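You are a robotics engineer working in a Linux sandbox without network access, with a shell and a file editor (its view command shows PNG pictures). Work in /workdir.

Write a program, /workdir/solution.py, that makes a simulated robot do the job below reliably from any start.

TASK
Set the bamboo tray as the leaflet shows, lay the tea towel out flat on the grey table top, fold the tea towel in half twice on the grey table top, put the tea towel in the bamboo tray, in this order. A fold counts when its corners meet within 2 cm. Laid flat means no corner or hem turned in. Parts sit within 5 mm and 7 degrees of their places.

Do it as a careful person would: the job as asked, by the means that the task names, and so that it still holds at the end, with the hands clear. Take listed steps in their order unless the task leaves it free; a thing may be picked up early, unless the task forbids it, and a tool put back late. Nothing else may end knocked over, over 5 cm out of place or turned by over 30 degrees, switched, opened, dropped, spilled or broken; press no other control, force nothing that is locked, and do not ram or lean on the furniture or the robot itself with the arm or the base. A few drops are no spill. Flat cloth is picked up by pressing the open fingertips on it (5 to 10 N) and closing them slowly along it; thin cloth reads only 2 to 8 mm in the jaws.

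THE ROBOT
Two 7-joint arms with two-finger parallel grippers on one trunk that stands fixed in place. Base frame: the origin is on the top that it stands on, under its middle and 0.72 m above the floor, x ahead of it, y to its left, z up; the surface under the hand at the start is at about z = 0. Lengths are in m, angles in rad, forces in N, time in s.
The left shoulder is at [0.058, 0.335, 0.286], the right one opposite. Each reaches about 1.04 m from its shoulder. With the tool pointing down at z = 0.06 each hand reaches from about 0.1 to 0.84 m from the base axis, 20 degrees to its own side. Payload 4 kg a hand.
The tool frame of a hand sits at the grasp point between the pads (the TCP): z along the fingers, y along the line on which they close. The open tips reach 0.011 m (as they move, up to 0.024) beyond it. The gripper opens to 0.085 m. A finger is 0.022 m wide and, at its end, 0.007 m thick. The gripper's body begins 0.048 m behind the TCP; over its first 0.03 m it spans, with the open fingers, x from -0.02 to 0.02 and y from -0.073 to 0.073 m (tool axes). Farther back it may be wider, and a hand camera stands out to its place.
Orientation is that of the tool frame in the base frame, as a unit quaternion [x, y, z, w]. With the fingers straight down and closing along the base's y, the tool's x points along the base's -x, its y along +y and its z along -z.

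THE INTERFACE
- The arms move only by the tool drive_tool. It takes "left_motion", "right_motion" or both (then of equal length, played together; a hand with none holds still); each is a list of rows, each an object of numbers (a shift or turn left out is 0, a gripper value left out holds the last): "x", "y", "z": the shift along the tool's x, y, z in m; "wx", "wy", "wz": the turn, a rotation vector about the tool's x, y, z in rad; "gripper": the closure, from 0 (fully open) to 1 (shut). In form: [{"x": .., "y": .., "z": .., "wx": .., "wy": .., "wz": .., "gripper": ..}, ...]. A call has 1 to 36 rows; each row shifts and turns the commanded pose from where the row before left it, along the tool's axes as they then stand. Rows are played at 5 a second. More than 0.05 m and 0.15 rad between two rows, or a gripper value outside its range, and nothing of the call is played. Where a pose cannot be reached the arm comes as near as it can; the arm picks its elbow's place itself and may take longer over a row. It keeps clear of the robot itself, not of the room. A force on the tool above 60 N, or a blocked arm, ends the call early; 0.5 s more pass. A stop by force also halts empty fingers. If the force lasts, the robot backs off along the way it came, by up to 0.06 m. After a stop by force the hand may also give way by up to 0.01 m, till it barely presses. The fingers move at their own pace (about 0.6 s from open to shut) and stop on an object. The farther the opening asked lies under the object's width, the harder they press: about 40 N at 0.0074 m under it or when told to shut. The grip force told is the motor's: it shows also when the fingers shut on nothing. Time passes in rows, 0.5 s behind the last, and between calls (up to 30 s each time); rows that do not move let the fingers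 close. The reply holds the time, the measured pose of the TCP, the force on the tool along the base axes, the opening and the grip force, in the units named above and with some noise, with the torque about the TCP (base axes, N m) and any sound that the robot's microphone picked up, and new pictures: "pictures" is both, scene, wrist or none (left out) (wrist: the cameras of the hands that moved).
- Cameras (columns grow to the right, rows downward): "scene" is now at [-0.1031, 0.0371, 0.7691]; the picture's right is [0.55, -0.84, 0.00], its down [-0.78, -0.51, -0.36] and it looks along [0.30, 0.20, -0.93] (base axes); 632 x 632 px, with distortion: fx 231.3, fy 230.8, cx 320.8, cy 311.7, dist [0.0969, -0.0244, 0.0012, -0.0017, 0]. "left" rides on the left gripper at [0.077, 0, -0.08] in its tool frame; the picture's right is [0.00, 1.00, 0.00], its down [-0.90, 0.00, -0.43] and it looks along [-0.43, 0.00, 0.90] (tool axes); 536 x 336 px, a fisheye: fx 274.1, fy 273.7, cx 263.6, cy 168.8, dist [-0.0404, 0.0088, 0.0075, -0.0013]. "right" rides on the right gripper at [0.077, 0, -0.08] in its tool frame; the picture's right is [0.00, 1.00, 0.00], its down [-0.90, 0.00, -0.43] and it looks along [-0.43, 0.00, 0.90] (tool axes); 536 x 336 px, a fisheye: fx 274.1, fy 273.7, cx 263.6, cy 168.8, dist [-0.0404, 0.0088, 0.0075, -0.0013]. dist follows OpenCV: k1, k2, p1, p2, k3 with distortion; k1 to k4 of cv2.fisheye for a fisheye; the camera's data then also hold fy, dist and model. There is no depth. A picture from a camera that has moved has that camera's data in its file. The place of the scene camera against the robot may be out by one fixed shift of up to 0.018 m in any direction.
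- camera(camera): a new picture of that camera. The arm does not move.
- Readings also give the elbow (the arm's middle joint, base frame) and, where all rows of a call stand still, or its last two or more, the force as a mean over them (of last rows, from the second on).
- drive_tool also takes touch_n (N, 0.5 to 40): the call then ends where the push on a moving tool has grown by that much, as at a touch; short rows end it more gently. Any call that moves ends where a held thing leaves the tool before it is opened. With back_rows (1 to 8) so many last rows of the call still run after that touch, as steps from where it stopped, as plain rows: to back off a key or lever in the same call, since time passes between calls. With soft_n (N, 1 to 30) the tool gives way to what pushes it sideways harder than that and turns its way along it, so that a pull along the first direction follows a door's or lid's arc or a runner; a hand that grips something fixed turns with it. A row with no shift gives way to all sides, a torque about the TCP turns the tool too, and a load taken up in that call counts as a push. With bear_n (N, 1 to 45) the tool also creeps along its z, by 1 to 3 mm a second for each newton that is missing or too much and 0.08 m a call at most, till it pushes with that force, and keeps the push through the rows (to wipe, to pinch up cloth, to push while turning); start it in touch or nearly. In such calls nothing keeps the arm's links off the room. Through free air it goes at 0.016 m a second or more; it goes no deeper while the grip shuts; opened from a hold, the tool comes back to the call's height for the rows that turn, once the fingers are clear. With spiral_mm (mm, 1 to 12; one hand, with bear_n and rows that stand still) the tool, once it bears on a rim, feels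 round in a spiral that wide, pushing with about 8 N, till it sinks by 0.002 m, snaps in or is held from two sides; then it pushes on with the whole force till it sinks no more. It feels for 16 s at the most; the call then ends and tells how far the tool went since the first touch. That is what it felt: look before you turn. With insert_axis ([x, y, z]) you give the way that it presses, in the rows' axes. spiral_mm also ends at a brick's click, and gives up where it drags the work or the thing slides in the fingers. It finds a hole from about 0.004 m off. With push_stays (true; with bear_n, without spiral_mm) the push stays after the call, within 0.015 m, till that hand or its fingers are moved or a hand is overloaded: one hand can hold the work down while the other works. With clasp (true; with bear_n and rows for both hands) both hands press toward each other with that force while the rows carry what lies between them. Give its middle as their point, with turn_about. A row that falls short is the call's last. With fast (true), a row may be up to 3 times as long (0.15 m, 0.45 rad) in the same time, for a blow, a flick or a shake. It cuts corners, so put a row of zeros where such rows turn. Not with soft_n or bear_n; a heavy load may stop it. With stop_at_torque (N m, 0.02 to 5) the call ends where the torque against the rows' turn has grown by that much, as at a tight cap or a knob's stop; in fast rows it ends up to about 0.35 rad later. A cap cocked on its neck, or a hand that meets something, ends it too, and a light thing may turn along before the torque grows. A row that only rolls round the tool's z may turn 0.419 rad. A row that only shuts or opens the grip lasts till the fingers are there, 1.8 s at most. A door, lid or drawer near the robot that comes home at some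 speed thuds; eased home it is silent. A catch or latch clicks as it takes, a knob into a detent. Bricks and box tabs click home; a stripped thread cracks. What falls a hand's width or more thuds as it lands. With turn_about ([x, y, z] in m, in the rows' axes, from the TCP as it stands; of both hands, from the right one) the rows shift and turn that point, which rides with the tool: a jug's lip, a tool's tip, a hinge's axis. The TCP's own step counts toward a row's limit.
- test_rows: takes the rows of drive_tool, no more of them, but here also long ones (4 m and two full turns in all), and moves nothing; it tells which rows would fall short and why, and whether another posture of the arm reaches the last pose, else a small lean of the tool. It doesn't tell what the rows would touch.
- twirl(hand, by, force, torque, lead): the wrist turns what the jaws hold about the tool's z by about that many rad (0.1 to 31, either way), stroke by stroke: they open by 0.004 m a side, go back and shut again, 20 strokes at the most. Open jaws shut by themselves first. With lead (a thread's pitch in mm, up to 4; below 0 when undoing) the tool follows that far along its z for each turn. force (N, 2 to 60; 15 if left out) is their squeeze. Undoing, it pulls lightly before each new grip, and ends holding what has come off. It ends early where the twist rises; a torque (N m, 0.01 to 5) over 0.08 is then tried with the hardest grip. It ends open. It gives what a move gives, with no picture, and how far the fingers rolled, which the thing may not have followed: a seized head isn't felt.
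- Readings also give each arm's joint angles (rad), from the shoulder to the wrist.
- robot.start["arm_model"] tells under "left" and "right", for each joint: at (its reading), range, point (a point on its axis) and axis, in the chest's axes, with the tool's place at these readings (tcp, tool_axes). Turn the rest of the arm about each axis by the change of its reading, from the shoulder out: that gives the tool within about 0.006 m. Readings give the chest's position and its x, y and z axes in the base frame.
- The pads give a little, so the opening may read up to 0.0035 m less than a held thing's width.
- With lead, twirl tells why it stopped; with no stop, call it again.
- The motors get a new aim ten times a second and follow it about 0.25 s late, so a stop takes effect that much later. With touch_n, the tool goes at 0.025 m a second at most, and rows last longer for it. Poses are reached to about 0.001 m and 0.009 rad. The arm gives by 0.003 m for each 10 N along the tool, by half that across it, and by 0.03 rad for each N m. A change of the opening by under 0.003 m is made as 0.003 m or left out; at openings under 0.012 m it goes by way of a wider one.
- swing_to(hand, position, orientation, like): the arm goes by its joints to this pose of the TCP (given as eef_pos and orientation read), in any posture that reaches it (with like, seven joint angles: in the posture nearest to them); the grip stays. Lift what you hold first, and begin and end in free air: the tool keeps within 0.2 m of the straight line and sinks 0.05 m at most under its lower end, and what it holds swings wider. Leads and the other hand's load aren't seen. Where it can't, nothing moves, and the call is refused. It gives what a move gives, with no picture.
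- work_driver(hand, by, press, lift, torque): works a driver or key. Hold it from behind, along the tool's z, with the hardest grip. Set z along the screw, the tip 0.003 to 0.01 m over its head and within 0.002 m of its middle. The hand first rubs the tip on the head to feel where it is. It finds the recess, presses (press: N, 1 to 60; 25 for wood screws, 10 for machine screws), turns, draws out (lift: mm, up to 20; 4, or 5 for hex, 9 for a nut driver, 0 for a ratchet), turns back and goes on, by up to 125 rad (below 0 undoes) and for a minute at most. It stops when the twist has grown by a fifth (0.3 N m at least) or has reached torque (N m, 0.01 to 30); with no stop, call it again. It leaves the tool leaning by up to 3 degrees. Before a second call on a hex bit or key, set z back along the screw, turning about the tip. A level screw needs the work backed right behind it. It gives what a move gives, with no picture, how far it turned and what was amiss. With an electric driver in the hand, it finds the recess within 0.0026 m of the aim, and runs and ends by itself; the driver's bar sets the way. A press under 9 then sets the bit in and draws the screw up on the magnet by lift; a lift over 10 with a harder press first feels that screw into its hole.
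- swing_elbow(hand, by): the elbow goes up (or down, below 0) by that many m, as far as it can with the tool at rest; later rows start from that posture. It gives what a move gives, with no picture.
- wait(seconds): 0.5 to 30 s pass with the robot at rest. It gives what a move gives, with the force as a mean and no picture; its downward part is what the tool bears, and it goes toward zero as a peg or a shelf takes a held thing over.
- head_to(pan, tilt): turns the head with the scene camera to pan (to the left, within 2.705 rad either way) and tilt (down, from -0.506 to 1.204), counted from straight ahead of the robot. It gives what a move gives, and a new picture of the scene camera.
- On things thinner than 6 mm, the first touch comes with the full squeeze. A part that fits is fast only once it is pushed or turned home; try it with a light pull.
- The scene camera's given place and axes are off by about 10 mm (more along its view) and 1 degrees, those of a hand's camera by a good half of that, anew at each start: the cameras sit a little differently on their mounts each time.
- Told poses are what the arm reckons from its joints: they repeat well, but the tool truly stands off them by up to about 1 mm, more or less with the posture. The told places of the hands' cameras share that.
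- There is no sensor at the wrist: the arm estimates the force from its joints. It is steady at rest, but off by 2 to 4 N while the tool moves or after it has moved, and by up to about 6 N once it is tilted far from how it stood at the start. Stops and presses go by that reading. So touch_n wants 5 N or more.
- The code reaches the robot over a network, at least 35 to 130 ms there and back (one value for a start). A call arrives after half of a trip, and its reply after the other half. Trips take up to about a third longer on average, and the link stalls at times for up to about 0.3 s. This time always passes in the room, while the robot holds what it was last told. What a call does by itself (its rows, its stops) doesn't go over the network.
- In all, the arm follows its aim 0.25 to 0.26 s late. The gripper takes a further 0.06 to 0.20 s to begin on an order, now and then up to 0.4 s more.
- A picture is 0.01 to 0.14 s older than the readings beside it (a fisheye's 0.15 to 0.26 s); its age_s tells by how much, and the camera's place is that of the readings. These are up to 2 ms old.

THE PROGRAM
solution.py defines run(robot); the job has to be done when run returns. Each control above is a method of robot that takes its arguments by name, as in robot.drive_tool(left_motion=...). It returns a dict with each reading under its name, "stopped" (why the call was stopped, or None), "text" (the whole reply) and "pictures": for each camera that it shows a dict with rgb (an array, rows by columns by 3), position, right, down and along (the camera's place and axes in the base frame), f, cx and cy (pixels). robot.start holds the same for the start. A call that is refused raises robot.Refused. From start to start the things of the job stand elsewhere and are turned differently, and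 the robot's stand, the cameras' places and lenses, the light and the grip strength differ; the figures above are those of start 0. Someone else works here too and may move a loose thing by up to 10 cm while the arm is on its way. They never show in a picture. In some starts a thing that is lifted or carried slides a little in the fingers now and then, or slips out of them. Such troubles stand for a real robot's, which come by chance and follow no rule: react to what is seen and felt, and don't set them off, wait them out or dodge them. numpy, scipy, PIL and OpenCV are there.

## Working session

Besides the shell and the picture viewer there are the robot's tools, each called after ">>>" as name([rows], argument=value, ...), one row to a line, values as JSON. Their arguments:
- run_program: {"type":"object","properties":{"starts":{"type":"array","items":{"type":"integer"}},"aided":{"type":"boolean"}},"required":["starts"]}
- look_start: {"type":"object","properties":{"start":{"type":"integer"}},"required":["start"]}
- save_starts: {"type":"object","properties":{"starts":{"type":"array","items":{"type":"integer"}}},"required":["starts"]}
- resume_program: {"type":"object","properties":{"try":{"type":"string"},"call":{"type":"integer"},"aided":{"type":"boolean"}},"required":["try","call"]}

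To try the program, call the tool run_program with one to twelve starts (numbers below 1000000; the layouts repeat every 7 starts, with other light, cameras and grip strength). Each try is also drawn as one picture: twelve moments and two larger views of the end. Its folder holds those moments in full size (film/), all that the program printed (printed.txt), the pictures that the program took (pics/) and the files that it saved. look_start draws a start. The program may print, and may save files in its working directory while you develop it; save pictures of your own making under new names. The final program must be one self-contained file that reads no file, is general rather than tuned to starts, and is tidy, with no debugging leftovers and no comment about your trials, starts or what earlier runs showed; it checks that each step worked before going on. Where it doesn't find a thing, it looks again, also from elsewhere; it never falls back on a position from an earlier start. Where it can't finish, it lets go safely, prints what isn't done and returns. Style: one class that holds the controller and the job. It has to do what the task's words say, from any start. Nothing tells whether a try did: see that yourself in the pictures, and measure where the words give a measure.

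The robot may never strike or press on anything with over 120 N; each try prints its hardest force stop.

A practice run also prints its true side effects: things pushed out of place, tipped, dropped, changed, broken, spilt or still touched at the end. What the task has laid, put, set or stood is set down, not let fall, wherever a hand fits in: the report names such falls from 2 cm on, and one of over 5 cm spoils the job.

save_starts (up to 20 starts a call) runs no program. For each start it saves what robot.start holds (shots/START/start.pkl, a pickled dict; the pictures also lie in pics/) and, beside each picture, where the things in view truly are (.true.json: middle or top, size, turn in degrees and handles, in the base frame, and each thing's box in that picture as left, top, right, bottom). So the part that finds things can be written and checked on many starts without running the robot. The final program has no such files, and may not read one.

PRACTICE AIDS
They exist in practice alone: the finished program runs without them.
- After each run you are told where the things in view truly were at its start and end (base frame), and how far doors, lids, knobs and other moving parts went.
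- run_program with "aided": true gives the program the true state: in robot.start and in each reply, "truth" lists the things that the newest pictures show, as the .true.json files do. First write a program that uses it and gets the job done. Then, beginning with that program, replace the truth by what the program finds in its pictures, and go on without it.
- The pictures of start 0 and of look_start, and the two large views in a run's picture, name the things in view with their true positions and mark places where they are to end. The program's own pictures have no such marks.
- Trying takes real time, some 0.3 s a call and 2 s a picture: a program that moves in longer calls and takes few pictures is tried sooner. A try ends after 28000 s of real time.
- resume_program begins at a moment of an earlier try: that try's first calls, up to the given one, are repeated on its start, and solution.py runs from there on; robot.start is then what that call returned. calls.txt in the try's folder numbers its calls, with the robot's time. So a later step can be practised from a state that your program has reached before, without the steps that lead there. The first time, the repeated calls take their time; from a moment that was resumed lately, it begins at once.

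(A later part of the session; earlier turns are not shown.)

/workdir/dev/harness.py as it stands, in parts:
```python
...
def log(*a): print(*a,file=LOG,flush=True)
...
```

```bash
cd /workdir; cat src/25_table.py src/30_tray.py src/40_board.py; cat dev/harness.py
```

```text
    # ------------------------------------------------------------------ the table

    def spot(self, along, inward):
        """The point so far along the table's free edge, counted from the robot, and so far in from that edge."""
        return self.turned(np.stack([along, np.add(inward, self.edge[1])], -1), self.edge[0])

    def on_table(self, points):
        """The inverse of spot."""
        return self.turned(np.asarray(points)[..., :2], -self.edge[0]) - [0, self.edge[1]]

    def over(self, along, inward, z, yaw=0.0, lean=0.0, toward=0.0):
        """A pose given on the table, with its angles in degrees from the free edge's direction."""
        yaw, toward = self.edge[0] + np.radians([yaw, toward])
        return self.pose(self.spot(along, inward), z, yaw, np.radians(lean) * self.heading(toward))

    def spot_edge(self, view):
        """Finds the table's free edge roughly: the longest straight step to the dark floor, on the robot's right."""
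        points = self.grid(np.array([0.45, 0.0]), 0.6, 0.005)
        shade = self.brightness(self.sample(view, self.lifted(points, 0)))
        slopes = np.nan_to_num(np.stack([ndimage.gaussian_filter(shade, 1, order=o) for o in ((0, 1), (1, 0))], -1))
        lines = []
        for angle in np.radians(np.arange(0, 90, 0.5)):
            inward = self.heading(angle + np.pi / 2)
            votes, bounds = np.histogram(points @ inward, 50, (-0.7, -0.2), weights=np.tanh(10 * slopes @ inward))
            lines.append((votes.max(), angle, bounds[votes.argmax()] + 0.005))
        self.edge = np.array(max(lines)[1:])
        return max(lines)[0] > 100

    def fit_edge(self, views):
        """Measures the free edge closely; False if it doesn't show as a straight line."""
        along = np.arange(0.1, 0.7, 0.01)
        normals = np.tile(self.heading(self.edge[0] + np.pi / 2), (len(along), 1))
        for reach in (0.06, 0.008):
            points = self.lifted(self.spot(along, 0 * along), 0)
            edges = [self.edge_points(view, self.brightness, points, normals, reach) for view in views]
            found = np.vstack([places[clear, :2] for places, clear in edges])
            if len(found) < 20:
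                return False
            fit = least_squares(lambda edge: found @ self.heading(edge[0] + np.pi / 2) - edge[1], self.edge,
                                loss="cauchy", f_scale=reach / 8)
            self.edge = fit.x
        return np.median(np.abs(fit.fun)) < 0.002

    def table_colour(self, view):
        """The colour that the grey table top has in this picture."""
        along, inward = np.meshgrid(np.arange(-0.1, 0.95, 0.01), np.arange(0.01, 0.46, 0.01))
        colours = self.sample(view, self.lifted(self.spot(along, inward), 0)).reshape(-1, 3)
        colours = colours[np.isfinite(colours).all(1)]
        warmth = self.warmth(colours)
        return np.median(colours[warmth <= np.percentile(warmth, 25) + 0.01], axis=0)

    # ------------------------------------------------------------------ the tray

    def on_tray(self, points, tray=None):
        tray = self.tray if tray is None else tray
        return tray[:2] + self.turned(points, tray[2])

    def spot_tray(self, view):
        """Finds the tray roughly by its colour, and its end with the wells by their shade."""
        points = self.grid(np.array([0.45, 0.2]), 0.65, 0.003)
        warmth = self.warmth(self.sample(view, self.lifted(points, 0.012)))
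        tray = self.best_rectangle(warmth - np.nanpercentile(warmth, 30) > 0.15, points, self.TRAY)
        if tray is None:
            return False

        def likeness(candidate):
            if self.tray is not None:
                return np.cos(candidate[2] - self.tray[2])
            return sum(self.ring_scores([view], self.on_tray(well, candidate), 0.012, self.BLOCK, [radius])[1].max()
                       for well, radius in zip(self.WELLS, self.WELL_RADII))

        self.tray = max((tray, tray + [0, 0, np.pi]), key=likeness)
        return True

    def tray_edges(self, view, reach, wells):
        """Edges of the tray's outline and of the given wells: tray points, normals, camera rays and weights."""
        position, axes = self.camera_frame(view)
        eye = self.turned(position[:2] - self.tray[:2], -self.tray[2])
        features = []
        for normal in self.heading(np.arange(4) * np.pi / 2):
            side = normal * self.TRAY + np.outer(np.linspace(-0.9, 0.9, 25), self.turned(normal, np.pi / 2) * self.TRAY)
            top = np.where(side[:, 1] > 0.07, self.BLOCK, self.RIM) * ((eye - side) @ normal < 0)
            features.append((side, top, np.tile(normal, (25, 1)), lambda colours: -self.warmth(colours), 0.15))
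        circle = self.heading(np.arange(40) * np.pi / 20)
        for well in wells:
            features.append((self.WELLS[well] + self.WELL_RADII[well] * circle, self.BLOCK, circle, self.brightness, 1))
        edges = []
        for points, z, normals, shade, weight in features:
            found, clear = self.edge_points(view, shade, self.lifted(self.on_tray(points), z),
                                            self.turned(normals, self.tray[2]), reach)
            weights = weight / np.linalg.norm(found - position, axis=1)
            edges.append(np.column_stack([self.lifted(points, z), normals, (found - position) @ axes, weights])[clear])
        return np.split(np.vstack(edges), [3, 5, 8], axis=1)

    def fit_tray(self, views, wells, calibrate=False):
        """Fits the tray's place, and if asked the camera's mount, to its edges; False if they don't agree."""
        camera = views[0]["camera"]

        def misses(values, edges):
            parts = []
            for view, (points, normals, rays, weights) in zip(views, edges):
                position, axes = self.camera_frame(view, values[3:] if calibrate else None)
                rays = rays @ axes.T
                found = position[:2] + rays[:, :2] * (points[:, 2:] - position[2]) / rays[:, 2:]
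                offsets = self.turned(found - values[:2], -values[2]) - points[:, :2]
                parts.append((offsets * normals).sum(1) * weights[:, 0])
            return np.concatenate(parts + [0.05 * values[3:]])

        for reach in (0.025, 0.012, 0.006, 0.004, 0.003):
            edges = [self.tray_edges(view, reach, wells if reach < 0.01 else ()) for view in views]
            if sum(len(points) for points, *_ in edges) < 25 * len(views):
                return False
            fit = least_squares(misses, np.r_[self.tray, self.mounts[camera] if calibrate else []], args=(edges,),
                                loss="soft_l1", f_scale=reach / 5)
            self.tray = fit.x[:3]
            if calibrate:
                self.mounts[camera] = fit.x[3:]
        return np.median(np.abs(fit.fun)) < 0.003

    def calibrate(self, hand, sights):
        """Finds how the hand's camera sits on its mount, from views of the empty wells."""
        for _ in range(3):
            self.swing(hand, self.viewpoint(hand, self.lifted(self.tray[:2], 0), 0.28, self.tray[2] - 0.3))
            if self.spot_tray(self.look(hand)):
                views = [self.look_at(hand, self.lifted(self.on_tray(target), self.BLOCK), distance, self.tray[2] + yaw)
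                         for *target, distance, yaw in sights]
                if self.fit_tray(views, range(4), calibrate=True):
                    return
            self.mounts[hand] = np.zeros(6)
            self.spot_tray(self.look("scene"))
        raise RuntimeError("the tray's wells could not be measured")

    def find_tray(self, wells=()):
        """Finds the tray anew from above."""
        for distance, turn in ((0.22, -1.2), (0.32, -0.3), (0.32, 1.0), (0.32, -2.0)):
            view = self.look_at("left", self.lifted(self.on_tray([0, 0.02]), 0), distance, self.edge[0] + turn)
            if self.spot_tray(view) and self.fit_tray([view], wells):
                return
        raise RuntimeError("the tray was not found")

    # ------------------------------------------------------------------ the parts board

    def slide(self, start, way, force):
        """Sets the right hand's open fingertips on something flat and takes it along through the way's poses."""
        self.move("right", self.raised(start, 0.1), self.raised(start, 0.04), opening=0.085)
        self.move("right", start, step=0.004, touch_n=5)
        self.drive({"right": [{}, {}]}, bear_n=force)
        z = self.here("right")[2]
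        self.move("right", *(self.pose(pose, z, pose[3]) for pose in way), step=0.02, bear_n=force)
        self.rise("right", 0.07)

    def find_board(self, expected):
        """The middle and turn of the empty board, which is darker and browner than the table."""
        for distance, turn in ((0.25, -1.4), (0.33, -0.6), (0.33, 0.6)):
            target = self.spot(max(self.on_table(expected)[0], 0.12), 0.14)
            view = self.look_at("right", self.lifted(target, 0), distance, self.edge[0] + turn)
            points = self.grid(target, 0.36, 0.002)
            colours = self.sample(view, self.lifted(points, self.FLOOR))
            warmth = self.warmth(colours) - self.warmth(self.table_colour(view))
            board = self.best_rectangle((warmth > 0.045) & (warmth < 0.16), points, self.BOARD)
            if board is not None:
                return np.r_[board[:2], self.edge[0] + self.wrap(2 * (board[2] - self.edge[0])) / 2]
        raise RuntimeError("the parts board was not found")

    def move_board(self, goal):
        """Slides the board to the goal (x, y, yaw), by its end that is farther from the robot."""
        for _ in range(4):
            start, end = (self.pose(place[:2] + 0.07 * self.heading(place[2]), 0, place[2]) for place in (self.board, goal))
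            self.slide(start, [end], 12)
            self.board = self.find_board(goal)
            self.note('board',self.board,goal)
            if np.linalg.norm(self.board[:2] - goal[:2]) < 0.02 and abs(self.board[2] - goal[2]) < 0.2:
                return
        raise RuntimeError("the parts board could not be slid")

import pickle, time
U=np.array([1,1])/2**.5; V=np.array([-1,1])/2**.5
def uv(p): p=np.asarray(p,float); return np.stack([p[...,:2]@U,p[...,:2]@V],-1)
def uvz(p): p=np.asarray(p,float); return np.concatenate([uv(p),p[...,2:3]],-1)
def xy(u,v): return u*U+v*V
def Y(a): return np.radians(a+45)
def P(u,v,z,yaw,lean=0,toward=0): return TeaTrayJob.pose(xy(u,v),z,Y(yaw),np.radians(lean)*TeaTrayJob.heading(Y(toward)))
def r3(a,n=3): return np.round(np.asarray(a,float),n).tolist()
LOG=open('log.txt','w')
def log(*a): print(*a,file=LOG,flush=True)
class Spy:
    """logs calls and saves pictures with their truth"""
    def __init__(s,robot):
        s._r=robot; s.Refused=robot.Refused; s.n=0; s.truth={t['name']:t for t in robot.start.get('truth',[])}; s.last=robot.start
        s.start=dict(robot.start); s.start.setdefault('arm_model',ARM); s.job=None; s.t0=time.time()
        pickle.dump(s.start,open('start.pkl','wb'))
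    def __getattr__(s,name):
        f=getattr(s._r,name)
        def g(**k):
            s.n+=1
            try: r=f(**k)
            except s.Refused as e: log(s.n,name,'REFUSED',e); raise
            if r.get('pictures'):
                s.truth={t['name']:t for t in r.get('truth',[])}
                for c,pic in r['pictures'].items():
                    pickle.dump(dict(pic=pic,cam=c,truth=r.get('truth'),state={k:v for k,v in s.last.items() if k not in('pictures','truth','arm_model','text')},mount={k:v.copy() for k,v in s.job.mounts.items()},edge=s.job.edge,tray=s.job.tray),open(f'p{s.n:04d}_{c}.pkl','wb'))
                t=s.truth.get('tea towel')
                log(s.n,name,k.get('camera'),*(['towel',r3(uvz(t['own_corners'])),t['lies_open'],t['top_z']] if t and s.towel else []))
            if 'left_eef_pos' in r and name!='test_rows':
                s.last=r
                hs=[h for h in HANDS if h+'_motion' in k or k.get('hand')==h]
                if name!='camera':
                  log(s.n,name,'t%.0f/%.0f'%(r['time_s'],time.time()-s.t0),{a:b for a,b in k.items() if 'motion' not in a and a not in('position','orientation','like','hand')} or '',
                    *[f"{h[0]}{r3(uvz(r[h+'_eef_pos']),4)} w{r[h+'_width']} F{r[h+'_wrist_force']} q{r3(r[h+'_joint angles'],1)}" for h in hs],(r['stopped'] or '')[:150],
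                    *[l[:140] for l in r['text'].split('\n') if ('sound' in l or 'short' in l or 'heard' in l or 'spiral' in l)])
            return r
        return g
    towel=False
ARM={'left': {'at': [-0.3831, 0.41539, 0.44942, 1.47061, -0.18186, 1.29748, -2.29197], 'range': [[-3.05433, 3.05433], [-2.19911, 2.19911], [-3.05433, 3.05433], [0.03491, 2.53073], [-3.05433, 3.05433], [-2.04204, 2.04204], [-3.05433, 3.05433]], 'point': [[0.06, 0.33, -0.1283], [0.058, 0.335, 0.0], [0.1343, 0.3726, 0.1925], [0.2176, 0.4, 0.3839], [0.3547, 0.5462, 0.3265], [0.4223, 0.6226, 0.2979], [0.4222, 0.6226, 0.1304]], 'axis': [[0.0, 0.0, -1.0], [-0.3738, 0.9275, 0.0], [0.3743, 0.1508, 0.915], [-0.7054, 0.6868, 0.1753], [0.6364, 0.7226, -0.2701], [-0.7502, 0.6612, 0.0013], [-0.0011, 0.0007, -1.0]], 'slides': [False, False, False, False, False, False, False], 'tcp': [0.4221, 0.6227, -0.0116], 'tool_axes': [[-1.0, 0.0012, 0.0011], [0.0012, 1.0, 0.0007], [-0.0011, 0.0007, -1.0]]}, 'right': {'at': [0.89989, 0.48293, 0.01361, 1.36886, -0.00628, 1.2877, 2.25531], 'range': [[-3.05433, 3.05433], [-2.19911, 2.19911], [-3.05433, 3.05433], [0.03491, 2.53073], [-3.05433, 3.05433], [-2.04204, 2.04204], [-3.05433, 3.05433]], 'point': [[0.06, -0.33, -0.1283], [0.0642, -0.3333, 0.0], [0.1299, -0.2608, 0.1864], [0.1857, -0.1803, 0.3726], [0.3075, -0.0211, 0.3148], [0.3717, 0.0578, 0.2855], [0.3718, 0.0582, 0.118]], 'axis': [[0.0, 0.0, 1.0], [-0.7832, 0.6217, 0.0], [-0.2887, -0.3637, -0.8857], [-0.7757, 0.6311, -0.0063], [-0.6078, -0.7442, 0.2772], [-0.7746, 0.6325, -0.0003], [-0.0017, -0.0016, 1.0]], 'slides': [False, False, False, False, False, False, False], 'tcp': [0.3721, 0.0584, -0.024], 'tool_axes': [[-1.0, 0.0002, -0.0017], [0.0002, 1.0, 0.0016], [0.0017, 0.0016, -1.0]]}}
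def tw(r,cam='scene'):
    r.towel=True; r.camera(camera=cam); t=r.truth.get('tea towel')
    return None if t is None else np.array(t['own_corners'])
def look(j,h):
    j.robot.towel=True; j.state=j.robot.wait(seconds=0.5); j.robot.camera(camera=h)
def pinch(j,ps,op=0.04,force=7):
    j.follow({h:[np.r_[p[:2],0.07,p[3:]],np.r_[p[:2],0.034,p[3:]]] for h,p in ps.items()},opening=op)
    for h,p in ps.items():
        j.move(h,np.r_[p[:2],0.01,p[3:]],step=0.004,touch_n=5)
        j.drive({h:[dict(gripper=float(g)) for g in np.linspace(j.closure(op),1,6)[1:]]+[{}]},bear_n=force)
def cp(j,h,c,i,k,m,along=0.02,inw=0.015,flip=False):
    """pinch pose at corner i, hem toward k, other hem toward m"""
    a=c[k,:2]-c[i,:2]; a/=np.linalg.norm(a); b=np.array([-a[1],a[0]]); b*=np.sign(b@(c[m,:2]-c[i,:2]))
    yaw=j.bearing(a if a@U>0 else -a)
    return j.reachable(h,j.pose(c[i,:2]+along*a+inw*b,0.025,yaw))
def hp(j,h,corner,a,body,along=0.02,inw=0.013,pref=0):
    """pinch pose: corner, hem direction a, a point on the body side"""
    a=a[:2]/np.linalg.norm(a[:2]); b=np.array([-a[1],a[0]]); b*=np.sign(b@(body[:2]-corner[:2]))
    yaw=j.bearing(a)+(np.pi if h=='left' else 0)*0+pref
    return j.reachable(h,j.pose(corner[:2]+along*a+inw*b,0.025,yaw))
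def lay(j,drop,vend,uc=0.305,travel=None):
    L,R=HANDS; r=j.robot; a,b=j.here(L),j.here(R); d=a[:2]-b[:2]; span=np.linalg.norm(d); rot=j.wrap(Y(0)-j.bearing(d))
    yl,yr=a[3]+rot,b[3]+rot; v0=vend-(travel or drop+0.06)
    def at(v,z,span): return {L:j.reachable(L,j.pose(xy(uc+span/2,v),z,yl)),R:j.reachable(R,j.pose(xy(uc-span/2,v),z,yr))}
    def go(ps,**k): return j.follow({h:[p[h] for p in ps] for h in HANDS},**k)
    go([{L:j.raised(a,0.08),R:j.raised(b,0.08)},at(v0,drop+0.04,span-0.01)])
    go([at(v0,drop+0.04,span+0.1)],step=0.002,touch_n=5)
    span=np.linalg.norm(j.here(L)[:2]-j.here(R)[:2])-0.006; log('span',span); tw(r)
    go([at(v0+0.03,drop+0.01,span),at(v0+0.3*(vend-v0),0.85*drop,span),at(v0+0.7*(vend-v0),0.4*drop,span),at(vend,0.034,span)],step=0.03)
    tw(r); j.set_opening([L,R],0.04)
    j.follow({L:[j.raised(j.here(L),0.06),P(0.55,-0.08,0.25,0)],R:[j.raised(j.here(R),0.06),P(0.3,-0.13,0.3,0)]},opening=0.085)
    look(j,R); return tw(r)
def pinch2(j,ps,op=0.024,force=8):
    j.follow({h:[np.r_[p[:2],0.07,p[3:]],np.r_[p[:2],0.036,p[3:]]] for h,p in ps.items()},opening=op)
    j.follow({h:[np.r_[p[:2],0.029,p[3:]]] for h,p in ps.items()},step=0.004,touch_n=5)
    j.drive({h:[{},{},{}]+[dict(gripper=float(g)) for g in np.linspace(j.closure(op),1,5)[1:]]+[{}] for h in ps},bear_n=force)
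    if min(j.width(h) for h in ps)<0.0006: raise SystemExit('missed')
def tc(j,h):
    look(j,h); return np.array(j.robot.truth['tea towel']['own_corners'])
def fold(j,ends,H,lean,zend=0.034):
    S={h:j.here(h) for h in ends}; ways={}
    for h,e in ends.items():
        s=S[h]; d=e-s[:2]; n=d/np.linalg.norm(d)
        ways[h]=[j.reachable(h,j.pose(s[:2]+d*t,zend+H*z,s[3],-n*np.radians(lean)*k)) for t,z,k in [(0.1,0.25,0),(0.3,0.8,0),(0.5,1,0.3),(0.75,0.75,0.7),(0.93,0.3,1),(1,0,1)]]
    j.follow(ways,step=0.02); tw(j.robot)
    j.set_opening(list(ends),0.025,2)
    j.follow({h:[j.here(h)+np.r_[-0.045*j.tool_axes(j.here(h))[:,2],0,0,0]] for h in ends},step=0.02)
def lay3(j,drop,end,way,travel):
    """lays along table yaw `way`, the hands' middle ending at end (u,v)"""
    L,R=HANDS; r=j.robot; a,b=j.here(L),j.here(R); d=a[:2]-b[:2]; span=np.linalg.norm(d)
    n=j.heading(Y(way)); t=j.heading(Y(90 if way==0 else 0)); rot=j.wrap(j.bearing(t)-j.bearing(d)); yl,yr=a[3]+rot,b[3]+rot; e=xy(*end)
    def at(k,z,span): c=e-n*travel*(1-k); return {L:j.reachable(L,j.pose(c+t*span/2,z,yl)),R:j.reachable(R,j.pose(c-t*span/2,z,yr))}
    def go(ps,**k): return j.follow({h:[p[h] for p in ps] for h in HANDS},**k)
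    go([{L:j.raised(a,0.08),R:j.raised(b,0.08)},at(0.4,drop+0.04,span-0.01),at(0,drop+0.04,span-0.01)])
    go([at(0,drop+0.04,span+0.1)],step=0.002,touch_n=5)
    span=np.linalg.norm(j.here(L)[:2]-j.here(R)[:2])-0.006; log('span',span); tw(r)
    go([at(0.1,drop+0.01,span),at(0.3,0.85*drop,span),at(0.5,0.63*drop,span),at(0.7,0.4*drop,span),at(1,0.034,span)],step=0.03)
    j.set_opening([L,R],0.04)
    j.follow({h:[j.raised(j.here(h),0.08)] for h in HANDS})
    return tw(r)
def restore(j,state):
    j.mounts={k:np.array(v) for k,v in state['mount'].items()}; j.edge=np.array(state['edge']); j.tray=np.array(state['tray']); j.placed=list(j.PARTS); j.robot.towel=True; j.board=np.r_[j.spot(-0.01,0.125),j.edge[0]]
def rep(j,tag):
    t=j.robot.truth.get('tea towel')
    if not t: log('NOTE REP',tag,'unseen'); return
    c=uvz(t['own_corners']); d=lambda a,b:np.linalg.norm(c[a]-c[b])
    near=[(a,b) for a in range(4) for b in range(a+1,4) if d(a,b)<0.09]
    s=' '.join(f"{a}{b}:{(c[a]-c[b])[0]*1e3*np.sign(c[a,2]-c[b,2]):.0f}/{(c[a]-c[b])[1]*1e3*np.sign(c[a,2]-c[b,2]):.0f}|{d(a,b)*1e3:.0f}" for a,b in near)
    log('NOTE REP',tag,j.robot.n,s,'z',np.round(c[:,2]*1e3).astype(int).tolist(),t['lies_open'],t['top_z'])
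def stage(j,tag,ends):
    out=[]
    for h in HANDS:
        v=j.look(h); t=j.towel_map(v,j.here(h)[:2],0.16,0.006); d=uv(t['dots']); e=ends[h]
        d=d[(np.abs(np.abs(d[:,1]-e[1])-0.06)<0.025)]; out.append(h[0]+str(np.sort(np.round((d[:,0]-e[0])*1e3).astype(int)).tolist()))
    c=uvz(j.robot.truth['tea towel']['own_corners']); k={h:np.argsort(np.abs(c[:,1]-ends[h][1]))[:2] for h in HANDS}
    log('NOTE',tag,j.robot.n,*out,*[h[0]+str(np.round((c[np.sort(k[h])]-np.r_[ends[h],0])*1e3).astype(int).tolist()) for h in HANDS])
```

```bash
cd /workdir; cat dev/c1.py; cat dev/ts.py; cat dev/full.py; ls runs | tail -22
```

```text
def dogs(j,t):
    c=np.array(j.robot.truth['tea towel']['own_corners']); I=j.towel_corners(t,j.margins(t)).reshape(4,2); ax=j.towel_axes(t); out={}
    for i,s in zip(I,np.array([[-1,-1],[-1,1],[1,-1],[1,1]])):
        k=np.linalg.norm(c[:,:2]-i,axis=1).argmin(); d=s@ax/2**.5
        out[int(k)]=dict(c=i,d=d,tip=(i-c[k,:2])@d,side=(i-c[k,:2])@j.turned(d,np.pi/2),z=c[k,2],far=s[1]>0)
    return out
def dtxt(D): return ' '.join(f"{k}:{D[k]['tip']*1e3:.0f}/{D[k]['side']*1e3:.0f}/z{D[k]['z']*1e3:.0f}" for k in sorted(D) if k%2 or abs(D[k]['tip'])>0.012)
def best_yaw(j,h,p,d):
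    out=j.bearing(p-j.foot(h)); return out+j.wrap(2*(j.bearing(d)+np.pi/2-out))/2
def spread_cure(j,g,rise):
    h='right'; c,d,tip=g['c'],g['d'],g['tip']; w0=np.clip(0.08-tip,0.015,0.045); A=c-(tip+0.0185+w0)*d; yaw=best_yaw(j,h,A,d)
    base=j.reachable(h,j.pose(A+0.03*d,0.02,yaw),level=True)[4:]
    def at(w,r,z=0.0):
        phi=np.arcsin(r/w); p=j.pose(A,0,yaw,base+phi*d); ax=j.tool_axes(p); y=ax[:,1]*np.sign(ax[:2,1]@d)
        p[:3]=j.lifted(A,z)+(w/2+0.0035)*y-j.tip_reach(w)*ax[:,2]; return p
    r0=0.001 if rise else 0
    j.rise(h,0.1); j.move(h,j.reachable(h,at(w0,r0,0.1)),at(w0,r0,0.014),opening=w0); j.move(h,at(w0,r0,0.002),step=0.004,touch_n=5); j.drive({h:[{}]*4},bear_n=6)
    z=j.here(h)[2]-at(w0,r0)[2]
    for w,r in ([(w0+0.015,0.001),(w0+0.019,0.012),(0.076,0.007),(0.085,0)] if rise else [(0.085,0)]):
        j.move(h,at(w,r,z),step=0.003,opening=w,gradually=True,bear_n=6)
    j.rise(h,0.07)
def stroke_cure(j,g,rise):
    c,d,tip=g['c'],g['d'],g['tip']; h,o=('left','right') if g['far'] else ('right','left'); A=c-(tip+0.12)*d
    yaw={'left':Y(-90+35),'right':Y(90+35)}; y=best_yaw(j,h,c,d)
    yo=j.bearing(-d); yo=yo if abs(j.wrap(yo-j.bearing(A-j.foot(o))))<2.3 else yo+np.pi/2*np.sign(j.wrap(j.bearing(A-j.foot(o))-yo))
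    at=lambda s,z:j.tips_at(h,c-(s+0.007)*d,z,y)
    j.follow({o:[j.tips_at(o,A,0.15,yo),j.tips_at(o,A,0.012,yo)],h:[at(tip+0.012,0.15),at(tip+0.012,0.02)]},opening=0)
    j.move(o,j.tips_at(o,A,0.003,yo),step=0.004,touch_n=5); j.drive({o:[{}]*5},bear_n=12,push_stays=True)
    way=[(tip+0.012,0.003),(tip-0.008,0.003),(tip-0.012,0.015),(tip/2-0.01,0.008),(0.002,0.006)] if rise else [(tip+0.012,0.003),(0.002,0.003)]
    j.move(h,*[at(*p) for p in way],step=0.003); j.drive({h:[{}]*5},bear_n=8); j.rise(h,0.08); j.rise(o,0.08)
def pinch_cure(j,g):
    h='right'; c,d,tip=g['c'],g['d'],g['tip']; p=c-0.75*tip*d; yaw=best_yaw(j,h,p,d); w=tip/2+0.024
    at=lambda p,z:j.reachable(h,j.pose(p,z,yaw),level=True)
    j.rise(h,0.1); j.move(h,at(p,0.1),at(p,0.045),opening=w); j.move(h,at(p,0.0035+j.tip_reach(w)),step=0.005); j.move(h,at(p,0.0275),step=0.0003,opening=0,gradually=True)
    j.set_opening([h],0.03,rows=3); e=c+(0.0185-0.25*tip-0.006)*d; j.move(h,at(p+0.012*d,0.0275),at(p+0.022*d,0.033),at(e,0.033),step=0.005); j.drive({h:[{}]*6},bear_n=8); j.rise(h,0.07)
CURES=[lambda j,g:spread_cure(j,g,0),lambda j,g:spread_cure(j,g,1),lambda j,g:stroke_cure(j,g,0),lambda j,g:stroke_cure(j,g,1),pinch_cure]
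def run(robot):
    r=Spy(robot); j=r.job=TeaTrayJob(r); rng=np.random.default_rng(int(time.time()*1e6)%2**31); j.survey()
    try: j.set_tray()
    except RuntimeError as e: log('NOTE X tray',e); return
    j.clear_table(); r.towel=True; j.fetch_towel(); t0=j.state['time_s']; comb=j.comb_out; v=int(rng.integers(5)); avoided=[]
    while j.state['time_s']<t0+480:
        t=j.see_towel(); ok=t is not None and j.lies_open(t); c=np.array(r.truth['tea towel']['own_corners'])
        if ok:
            D=dogs(j,t); log('NOTE X open',r.n,dtxt(D))
            for k in (1,3):
                for _ in range(3):
                    if k not in D or D[k]['tip']<0.018 or D[k]['z']<0.004 or j.on_table(D[k]['c'])[1]<0.005 or not 0.12<j.on_table(D[k]['c'])[0]<0.46: break
                    v=(v+1)%5; g=D[k]; CURES[v](j,g); t=j.see_towel()
                    if t is None or not j.lies_open(t): log('NOTE X cure',v,'lost'); D={}; break
                    D=dogs(j,t); log('NOTE X cure',v,r.n,'far' if g['far'] else 'near',dtxt({k:g}),'->',dtxt({k:D[k]}) if k in D else '?')
        else: log('NOTE X shut',r.n)
        g=None if t is None else j.choose_grips(t,avoided,0.02)
        if g is None: j.fetch_towel(); continue
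        plain=ok and rng.random()<0.6; log('NOTE X lay','plain' if plain else 'comb')
        j.comb_out=(lambda hands,f:j.let_go(list(hands),0.025)) if plain else comb
        j.lay_out(*g); avoided=[j.here(h)[:2] for h in HANDS]
# ts.py cols run...: overview pictures of the towel with detections and chosen grips
import sys; sys.path.insert(0,'/workdir/dev')
from tv import *
cols=int(sys.argv[1]); res=float(os.environ.get('RES',0.0016)); ims=[]
for R in sys.argv[2:]:
    R='/workdir/runs/'+R; j=job(R); j.note=lambda *a:None; row=[]
    lines=open(R+'/log.txt').read().split('\n')
    for f in sorted(glob.glob(R+'/p0*right.pkl')):
        v=load(j,f); t=v['truth'].get('tea towel'); n=int(f.split('/')[-1][1:5])
        if not t or abs(v['pose'][2]-0.36)>0.01 or abs(uv(v['pose'])[0]-0.35)>0.02: continue
        k=[i for i,l in enumerate(lines) if l.startswith(f'{n} camera')][0]
        g=[l for l in lines[k+1:k+4] if l.startswith('NOTE grips')]
        def extra(im,px,tm):
            if g:
                a=eval('['+g[0].split(' ',2)[2].replace(', ',',').replace(' ',',')+']'); m=j.spot(*a[1]); d=j.heading(np.radians(a[2])+j.edge[0])*a[3]/2
                cv2.circle(im,px(m+d),7,(255,0,255),2); cv2.circle(im,px(m-d),7,(0,255,255),2)
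            cv2.putText(im,f"{R[-7:]} {n} {t['lies_open']} z{t['top_z']}",(2,12),0,0.45,(0,0,0),1)
        row.append(draw(j,v,H=0.245,m=(0.3,-0.14),res=res,extra=extra)[0])
    if len(sys.argv)>3:
        row=row[int(os.environ.get('FROM',0)):][:cols]; row+= [np.zeros((int(round(0.245/res))*2+1,)*2+(3,),np.uint8)]*(cols-len(row))
    ims+=row
mont(ims,cols)
def run(robot):
    r=Spy(robot); j=r.job=TeaTrayJob(r); j.INSET=0.018 if int(robot.start['pictures']['scene']['f']*1000)%2 else 0.03; log('NOTE inset',j.INSET); j.do_job()
045_start19
046_start19
047_start18
048_start19
049_start19
050_start21
050_start22
050_start23
050_start24
050_start25
050_start26
050_start27
051_start28
051_start29
051_start30
051_start31
051_start32
051_start33
051_start34
051_start35
051_start36
051_start37
```

```bash
cd /workdir; RES=0.0022 dev/ts.py 6 051_start30; grep NOTE runs/051_start30/log.txt | grep -v "CAL\|board\|edge" | tail -50 | cut -c1-140
```

```text
NOTE short jar 0.0002
NOTE near jar [-0.0005, 0.0005] 0.4271
NOTE near timer [0.0004, 0.0006] 0.4229
NOTE well timer [0.0002, 0.0] 0.5407
NOTE short timer -0.0001
NOTE near timer [0.002, 0.0011] 0.5028
NOTE X shut 215
NOTE grips 0.1733 [0.3771, 0.2153] 65.5942 0.3537
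NOTE X lay comb
NOTE X shut 226
NOTE grips 0.1704 [0.2861, 0.2755] 84.7806 0.1967
NOTE X lay comb
NOTE span 0.2344 0.0024 0.0
NOTE X shut 244
NOTE grips 0.2847 [0.2361, 0.1341] -0.8908 0.1596
NOTE X lay comb
NOTE span 0.1547 0.0024 0.0024
NOTE X shut 260
NOTE grips 0.2171 [0.4121, 0.2046] 100.9186 0.1542
NOTE X lay comb
NOTE X shut 271
NOTE grips 0.1938 [0.2492, 0.2268] 103.2736 0.2235
NOTE X lay comb
NOTE span 0.2257 0.0027 0.0021
NOTE X shut 288
NOTE grips 0.2583 [0.2822, 0.1272] 6.5993 0.196
NOTE X lay comb
NOTE span 0.1929 0.0027 0.0024
NOTE X shut 305
NOTE grips 0.1599 [0.3829, 0.1807] -18.1881 0.1551
NOTE X lay comb
NOTE X shut 316
NOTE grips 0.1576 [0.3308, 0.292] -31.0981 0.308
NOTE X lay comb
NOTE X shut 327
NOTE grips 0.1561 [0.3312, 0.2299] -28.6694 0.308
NOTE X lay comb
NOTE span 0.3514 0.0024 0.0027
NOTE X shut 344
NOTE grips 0.1956 [0.369, 0.2039] 83.5738 0.3972
NOTE X lay comb
NOTE span 0.433 0.0024 0.0024
NOTE X shut 361
NOTE grips 0.1678 [0.3048, 0.2401] 36.6126 0.1995
NOTE X lay comb
NOTE span 0.1973 0.0027 0.0021
NOTE X shut 378
NOTE grips 0.3278 [0.2804, 0.0698] 2.4551 0.1903
NOTE X lay comb
NOTE span 0.1919 0.0027 0.0027bash: dev/ts.py: Permission denied
```

View /workdir/v/a.png

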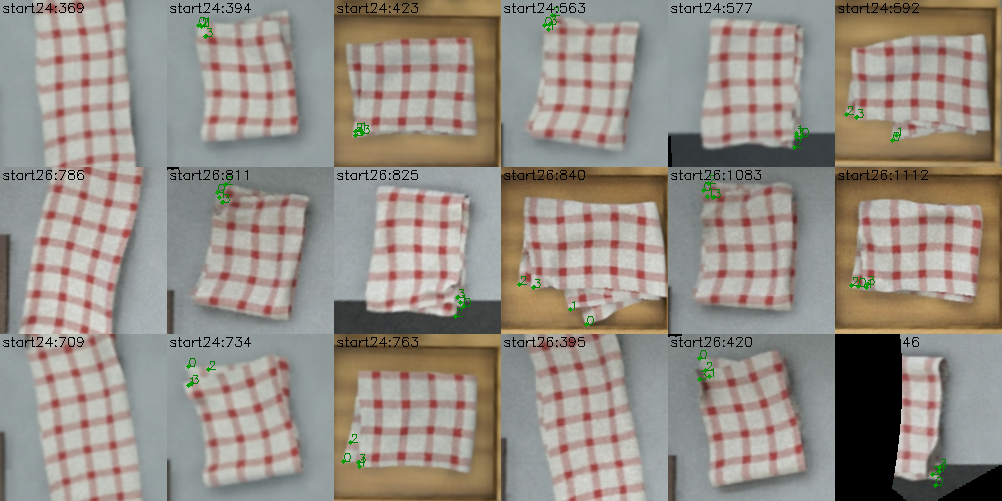

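```bash
cd /workdir; RES=0.0022 python3 dev/ts.py 6 051_start30 051_start34 051_start28 ; cp v/a.png v/b.png; FROM=6 RES=0.0022 python3 dev/ts.py 6 051_start30 051_start34 051_start28
```

```text
(no output)
```

View /workdir/v/b.png

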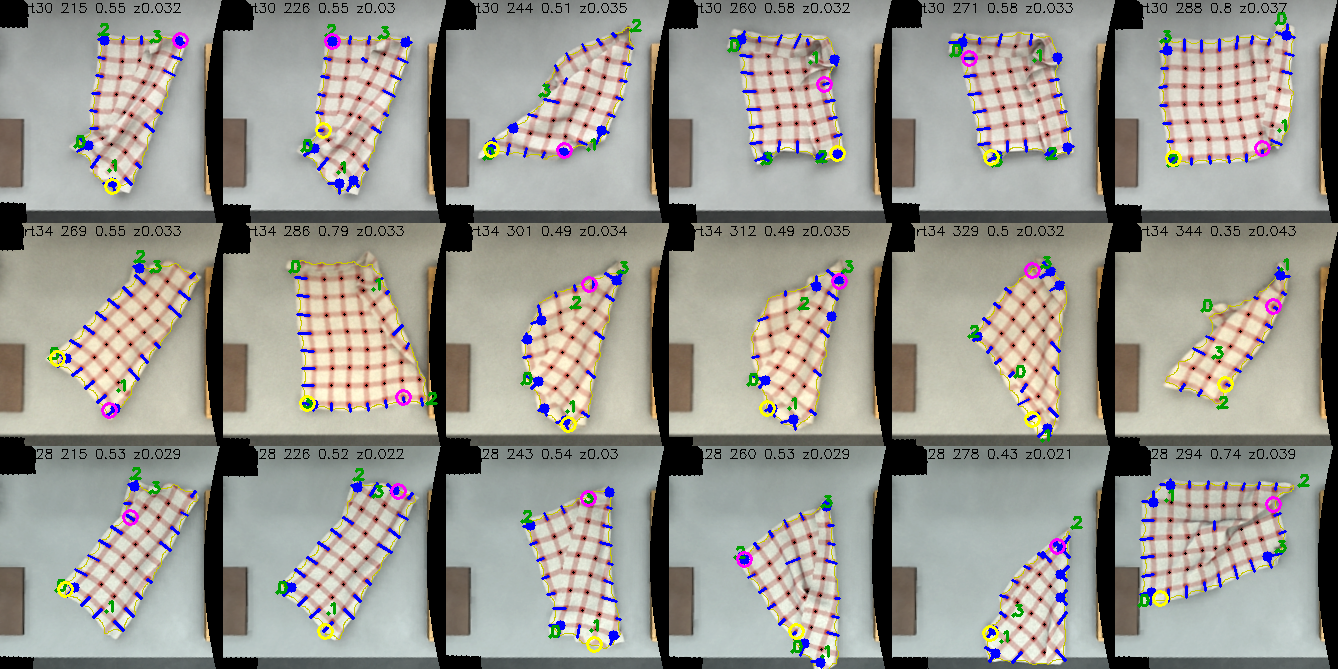

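View /workdir/v/a.png

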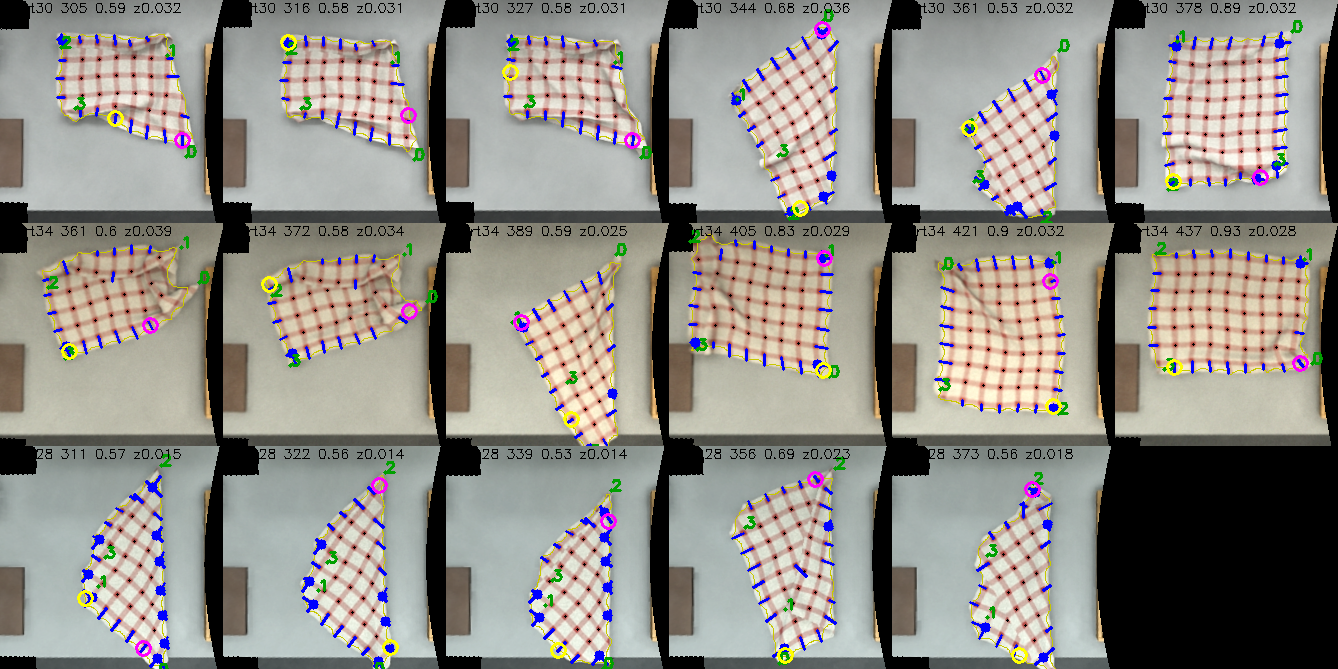

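```bash
cd /workdir; cat > dev/pf.py <<'E'
# pf.py run-prefix: pinch statistics
import sys,re,glob
for R in sorted(glob.glob('/workdir/runs/'+sys.argv[1]+'*')):
    L=open(R+'/log.txt').read().split('\n'); out=[]
    for i,l in enumerate(L):
        if "{'bear_n': 8}" in l and "'touch_n': 5" in L[i-1] and i+1<len(L):
            hs=re.findall(r'([lr])\[([-\d., e]+)\] w([\d.]+) F(\[[^\]]*\])',l); h0=re.findall(r'([lr])\[([-\d., e]+)\] w([\d.]+) F(\[[^\]]*\])',L[i-1]); h2=re.findall(r'([lr])\[([-\d., e]+)\] w([\d.]+)',L[i+1])
            if len(hs)!=len(h2): continue
            for a,b,c in zip(hs,h0,h2):
                if float(c[2])<0.0012 or len(sys.argv)>2: out.append(f"{l.split()[0]}{a[0]} {a[1]} touchz {b[1].split(',')[2]} F{b[3]}->{a[3]} w{a[2]} {'STOP' if 'touch' in L[i-1][-160:] or 'push' in L[i-1][-160:] else ''}")
    print(R[-7:]); print('\n'.join(out))
E
python3 dev/pf.py 051; sed -n '/^215 /,/^226 /p' runs/051_start30/log.txt | cut -c1-330
```

```text
start28
218l 0.3411, -0.0526, 0.0263 touchz  0.0268 F[0.8, -1.1, -1.4]->[-0.2, -0.8, 7.9] w0.0 
314r 0.244, -0.229, 0.0264 touchz  0.0272 F[-1.7, 0.6, 1.1]->[-1.0, -0.2, 6.8] w0.0 
start29
235l 0.3721, -0.0164, 0.0273 touchz  0.0271 F[1.1, -0.6, 0.5]->[1.5, 1.3, 7.9] w0.0 
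262r 0.3794, -0.3507, 0.0264 touchz  0.027 F[-0.8, 0.5, -1.5]->[-0.7, 2.1, 8.0] w0.0 
start30
218r 0.3028, -0.3042, 0.0264 touchz  0.0275 F[-1.5, -1.2, -0.2]->[-1.1, -2.2, 8.2] w0.0012 
263r 0.4258, -0.235, 0.0263 touchz  0.0377 F[-0.7, -3.2, 0.2]->[-1.0, -3.0, 8.6] w0.0 
308r 0.3077, -0.1536, 0.0264 touchz  0.0338 F[-4.0, -3.3, 1.4]->[-4.6, -3.6, 8.0] w0.0033 
319r 0.2007, 0.0145, 0.0261 touchz  0.0267 F[-1.1, -2.0, 1.2]->[-0.6, -2.8, 8.1] w0.0 
start31
236r 0.3238, -0.3154, 0.0271 touchz  0.0267 F[2.9, 0.7, 4.4]->[1.8, 1.2, 7.8] w0.0 
start32

start33

start34
304r 0.3256, -0.3371, 0.0259 touchz  0.0265 F[-1.5, 1.3, 1.1]->[-0.6, -0.2, 7.8] w0.0 
364l 0.3842, -0.1191, 0.0256 touchz  0.0274 F[0.5, 1.1, 2.1]->[-0.2, 0.5, 7.2] w0.0013 
start35
310r 0.1317, 0.0037, 0.0264 touchz  0.0271 F[0.1, 0.5, -0.8]->[1.7, 0.1, 9.1] w0.0 
start36
371l 0.418, 0.0152, 0.0263 touchz  0.0268 F[-2.4, 0.4, 0.6]->[-3.5, 0.6, 10.6] w0.0087 
start37
231r 0.3087, -0.3077, 0.0267 touchz  0.0263 F[0.5, 0.0, -1.1]->[1.2, 1.9, 8.0] w0.0021 
215 camera right towel [[0.22, -0.217, 0.029], [0.295, -0.269, 0.001], [0.273, 0.03, 0.008], [0.387, 0.016, 0.003]] 0.55 0.032
NOTE X shut 215
NOTE grips 0.1733 [0.3771, 0.2153] 65.5942 0.3537
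NOTE X lay comb
216 drive_tool t352/552  l[0.4493, 0.0147, 0.0386] w0.0384 F[-1.5, 1.4, 1.1] q[-0.1, 0.5, -0.2, 2.5, 0.4, 0.2, 0.8] r[0.3029, -0.3031, 0.0364] w0.0384 F[-0.8, -1.7, -0.4] q[0.5, 0.8, -0.3, 1.7, 0.3, 0.7, 0.9] 
217 drive_tool t353/558 {'touch_n': 5} l[0.4502, 0.0166, 0.0273] w0.0384 F[-2.5, 1.7, 0.7] q[0.0, 0.5, -0.0, 2.5, 0.4, 0.2, 0.8] r[0.3011, -0.3045, 0.0275] w0.0387 F[-1.5, -1.2, -0.2] q[0.5, 0.8, -0.3, 1.7, 0.3, 0.7, 0.9] 
218 drive_tool t361/593 {'bear_n': 8} l[0.4508, 0.0162, 0.0259] w0.0027 F[-2.2, -0.9, 7.9] q[0.0, 0.5, -0.0, 2.5, 0.4, 0.1, 0.8] r[0.3028, -0.3042, 0.0264] w0.0012 F[-1.1, -2.2, 8.2] q[0.5, 0.8, -0.3, 1.7, 0.3, 0.7, 0.9] 
219 drive_tool t362/597  l[0.4506, 0.0173, 0.0314] w0.0024 F[-3.0, -0.1, -1.1] q[0.0, 0.5, -0.0, 2.5, 0.4, 0.2, 0.8] r[0.3014, -0.3047, 0.0301] w0.0 F[-0.6, -1.4, -0.2] q[0.5, 0.8, -0.3, 1.7, 0.3, 0.7, 0.9] 
220 drive_tool t364/602  l[0.4507, 0.0173, 0.0312] w0.0408 F[-3.1, 0.0, -1.0] q[0.0, 0.5, -0.0, 2.5, 0.4, 0.2, 0.8] r[0.3015, -0.3046, 0.03] w0.0399 F[-0.6, -1.4, -0.2] q[0.5, 0.8, -0.3, 1.7, 0.3, 0.7, 0.9] 
221 drive_tool t365/607  l[0.4488, 0.0144, 0.0819] w0.0408 F[-1.3, 0.2, -0.9] q[-0.1, 0.3, -0.2, 2.4, 0.3, 0.4, 0.9] r[0.3007, -0.3048, 0.0798] w0.0399 F[-0.5, -0.4, -0.3] q[0.5, 0.7, -0.3, 1.7, 0.3, 0.8, 1.0] 
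222 drive_tool t369/611  l[0.6821, -0.0212, 0.3288] w0.0849 F[-1.7, 0.8, -0.7] q[-0.3, 0.4, 0.1, 1.3, -0.0, 1.4, -0.5] 
223 drive_tool t371/613  r[0.3016, -0.3044, 0.151] w0.0399 F[-1.8, -1.4, 0.8] q[0.5, 0.6, -0.4, 1.6, 0.2, 1.0, 1.0] 
224 drive_tool t373/615  r[0.349, -0.1578, 0.3585] w0.0852 F[-1.9, -0.7, 0.1] q[1.0, 0.6, -0.1, 0.8, 0.1, 1.7, -0.3] 
225 wait t374/616 {'seconds': 0.5} 
226 camera right towel [[0.228, -0.226, 0.03], [0.308, -0.273, 0.001], [0.281, 0.029, 0.004], [0.397, 0.023, 0.003]] 0.55 0.03
```

```bash
cd /workdir; cat > dev/seq.py <<'E'
# seq.py prefix: truth lies_open at the overviews with the following grip score/span
import sys,re,glob
for R in sorted(glob.glob('/workdir/runs/'+sys.argv[1]+'*')):
    L=open(R+'/log.txt').read().split('\n'); out=[]; last=None
    for i,l in enumerate(L):
        m=re.match(r'(\d+) camera right towel .*\]\] ([\d.]+) ',l)
        if m: last=m.group(2)
        if l.startswith('NOTE grips'): out.append(f"{last}(s{float(l.split()[2]):.2f})")
        if l.startswith('NOTE span'): out[-1]+=f"{float(l.split()[2]):.2f}"
        if 'FLAT' in l: out.append('FLAT|')
    print(R[-7:],' '.join(out)[:330])
E
python3 dev/seq.py 050; python3 dev/seq.py 035; python3 dev/seq.py 051; python3 - <<'E'
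import glob
print(glob.glob('/workdir/runs/051_start30/p02[0-1]*'))
E
```

```text
start21 
start22 
start23 0.51(s0.16)0.40 0.51(s0.16) 0.52(s0.15)0.32 0.41(s0.25)0.16 0.62(s0.37)0.33 0.92(s0.39)0.21 0.84(s0.43)0.33 FLAT| 0.23(s0.08) 0.24(s0.09)0.21 0.46(s0.17)0.15 0.5(s0.14) 0.49(s0.17)0.40 0.46(s0.21)0.41 0.31(s0.26) 0.3(s0.19)0.28 0.36(s0.22)0.41 0.39(s0.22)0.32 0.56(s0.27)0.42 0.5(s0.45)0.33 0.97(s0.45)0.33 0.98(s0.52)0.34 0.97(s0
start24 0.54(s0.29)0.17 0.81(s0.33)0.24 0.84(s0.35)0.25 1.0(s0.49)0.34 FLAT| 0.37(s0.15)0.36 0.84(s0.35)0.29 FLAT| 0.66(s0.24)0.18 0.72(s0.42)0.33 FLAT|
start25 0.54(s0.34)0.26 0.91(s0.34)0.25 1.0(s0.39)0.33 FLAT| 0.23(s0.10)0.29 0.3(s0.11)0.29 0.35(s0.12)0.23 0.4(s0.12) 0.4(s0.14)0.33 0.31(s0.18)0.33 0.37(s0.17)0.27 0.32(s0.19)0.43 0.59(s0.41)0.29 FLAT|
start26 0.47(s0.25)0.18 0.71(s0.23)0.15 0.89(s0.36)0.30 0.92(s0.44)0.29 0.83(s0.34)0.23 0.99(s0.43)0.33 1.0(s0.44)0.30 FLAT| 0.27(s0.10)0.25 0.45(s0.27)0.18 0.73(s0.23)0.16 0.69(s0.27)0.17 0.8(s0.39)0.33 0.95(s0.39)0.31 0.97(s0.44)0.29 0.94(s0.42)0.31 0.95(s0.36)0.32 1.0(s0.45)0.34 0.99(s0.46)0.28 0.93(s0.36)0.20 0.91(s0.45)0.23 0.99(s0
start27 0.53(s0.15)0.37 0.53(s0.15)0.32 0.98(s0.41)0.44 0.97(s0.42)0.30 0.98(s0.40)0.31 0.96(s0.35)0.26 0.93(s0.35)0.21 0.84(s0.28)0.20 0.85(s0.42)0.32 0.99(s0.47)0.30 0.94(s0.39)0.32 1.0(s0.44)0.29 0.99(s0.44)0.29 0.96(s0.31)0.19 0.46(s0.26)0.33 0.55(s0.29) 0.61(s0.30)0.35 0.76(s0.49)0.25 0.91(s0.40)0.27 0.95(s0.41)0.24
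start14 
start15 0.46(s0.43) 0.45(s0.43)0.43 0.51(s0.41)0.38 0.43(s0.37)0.35 0.48(s0.41)0.35 0.33(s0.47)0.41 0.47(s0.43)0.32 0.37(s0.53)0.43 0.21(s0.46)0.33
start16 0.47(s0.42)0.43 0.57(s0.60)0.23 0.88(s0.96)0.25 FLAT|
start17 0.42(s0.42)0.43 0.57(s0.59)0.20 0.94(s0.84)0.43 0.56(s0.64)0.37 0.4(s0.39)0.43 0.57(s0.57)0.20 FLAT|
start18 0.48(s0.43) 0.48(s0.44) 0.47(s0.45)0.43 0.48(s0.61)0.26 0.79(s1.04)0.32 FLAT|
start19 0.48(s0.57)0.20 0.6(s0.98)0.26 FLAT|
start20 0.37(s0.60)0.29 0.57(s0.58) 0.63(s0.65)0.26 0.74(s0.97)0.23 0.85(s1.12)0.35 0.88(s1.11) 0.84(s1.13)0.33 0.98(s0.71) 0.93(s0.72)
start28 0.53(s0.17) 0.52(s0.17)0.35 0.54(s0.16)0.37 0.53(s0.16)0.40 0.43(s0.22)0.24 0.74(s0.16)0.36 0.57(s0.23) 0.56(s0.18)0.39 0.53(s0.15)0.33 0.69(s0.19)0.41 0.56(s0.18)0.40
start29 0.53(s0.17)0.40 0.55(s0.17) 0.56(s0.16)0.36 0.39(s0.15) 0.38(s0.13)0.30 0.33(s0.15)0.40 0.58(s0.19)0.17 0.73(s0.27)0.20 0.61(s0.16)0.36 0.71(s0.20)0.24 0.91(s0.31)0.25 0.98(s0.38)0.25
start30 0.55(s0.17) 0.55(s0.17)0.23 0.51(s0.28)0.15 0.58(s0.22) 0.58(s0.19)0.23 0.8(s0.26)0.19 0.59(s0.16) 0.58(s0.16) 0.58(s0.16)0.35 0.68(s0.20)0.43 0.53(s0.17)0.20 0.89(s0.33)0.19
start31 0.48(s0.17) 0.51(s0.15)0.30 0.41(s0.16)0.37 0.55(s0.16)0.36 0.71(s0.35)0.29 0.95(s0.33)0.19 0.89(s0.29)0.29 0.98(s0.35)0.29 0.99(s0.45)0.33 0.98(s0.46)0.33 0.99(s0.45)0.33
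start32 0.56(s0.18)0.43 0.51(s0.16)0.34 0.69(s0.23)0.28 0.99(s0.35)0.29 0.86(s0.25)0.24 0.86(s0.35)0.29 1.0(s0.36)0.30 0.83(s0.36)0.30 0.99(s0.35)0.30 0.98(s0.46)0.34
start33 0.52(s0.17)0.35 0.74(s0.32)0.29 0.9(s0.22)0.25 0.99(s0.37)0.25 1.0(s0.39)0.26 1.0(s0.38)0.25 0.99(s0.39)0.26 1.0(s0.38)0.25 1.0(s0.39)0.26 1.0(s0.39)0.34 1.0(s0.45)0.33
start34 0.55(s0.29)0.16 0.79(s0.28)0.21 0.49(s0.15) 0.49(s0.16)0.37 0.5(s0.17)0.33 0.35(s0.21)0.20 0.6(s0.26) 0.58(s0.16)0.39 0.59(s0.21)0.25 0.83(s0.32)0.25 0.9(s0.35)0.28 0.93(s0.29)0.28
start35 0.55(s0.20)0.16 0.71(s0.33)0.28 0.99(s0.34)0.28 0.85(s0.28)0.28 0.97(s0.34)0.28 0.91(s0.31)0.25 0.82(s0.29) 0.84(s0.20)0.19 0.6(s0.17)0.43 0.52(s0.17)0.19 0.73(s0.39)0.32
start36 0.52(s0.16)0.35 0.54(s0.16)0.35 0.44(s0.16)0.35 0.41(s0.18)0.39 0.54(s0.15)0.33 0.59(s0.18)0.39 0.67(s0.22)0.24 0.99(s0.25)0.25 0.82(s0.32)0.25 1.0(s0.22) 0.96(s0.21)0.24
start37 0.54(s0.20) 0.54(s0.17) 0.53(s0.15)0.36 0.4(s0.22)0.20 0.93(s0.38)0.25 0.99(s0.37)0.25 0.89(s0.39)0.25 0.9(s0.31)0.24 0.93(s0.36)0.29 0.91(s0.31)0.25 0.87(s0.38)0.25 1.0(s0.35)0.28
['/workdir/runs/051_start30/p0202_left.pkl', '/workdir/runs/051_start30/p0215_right.pkl']
```

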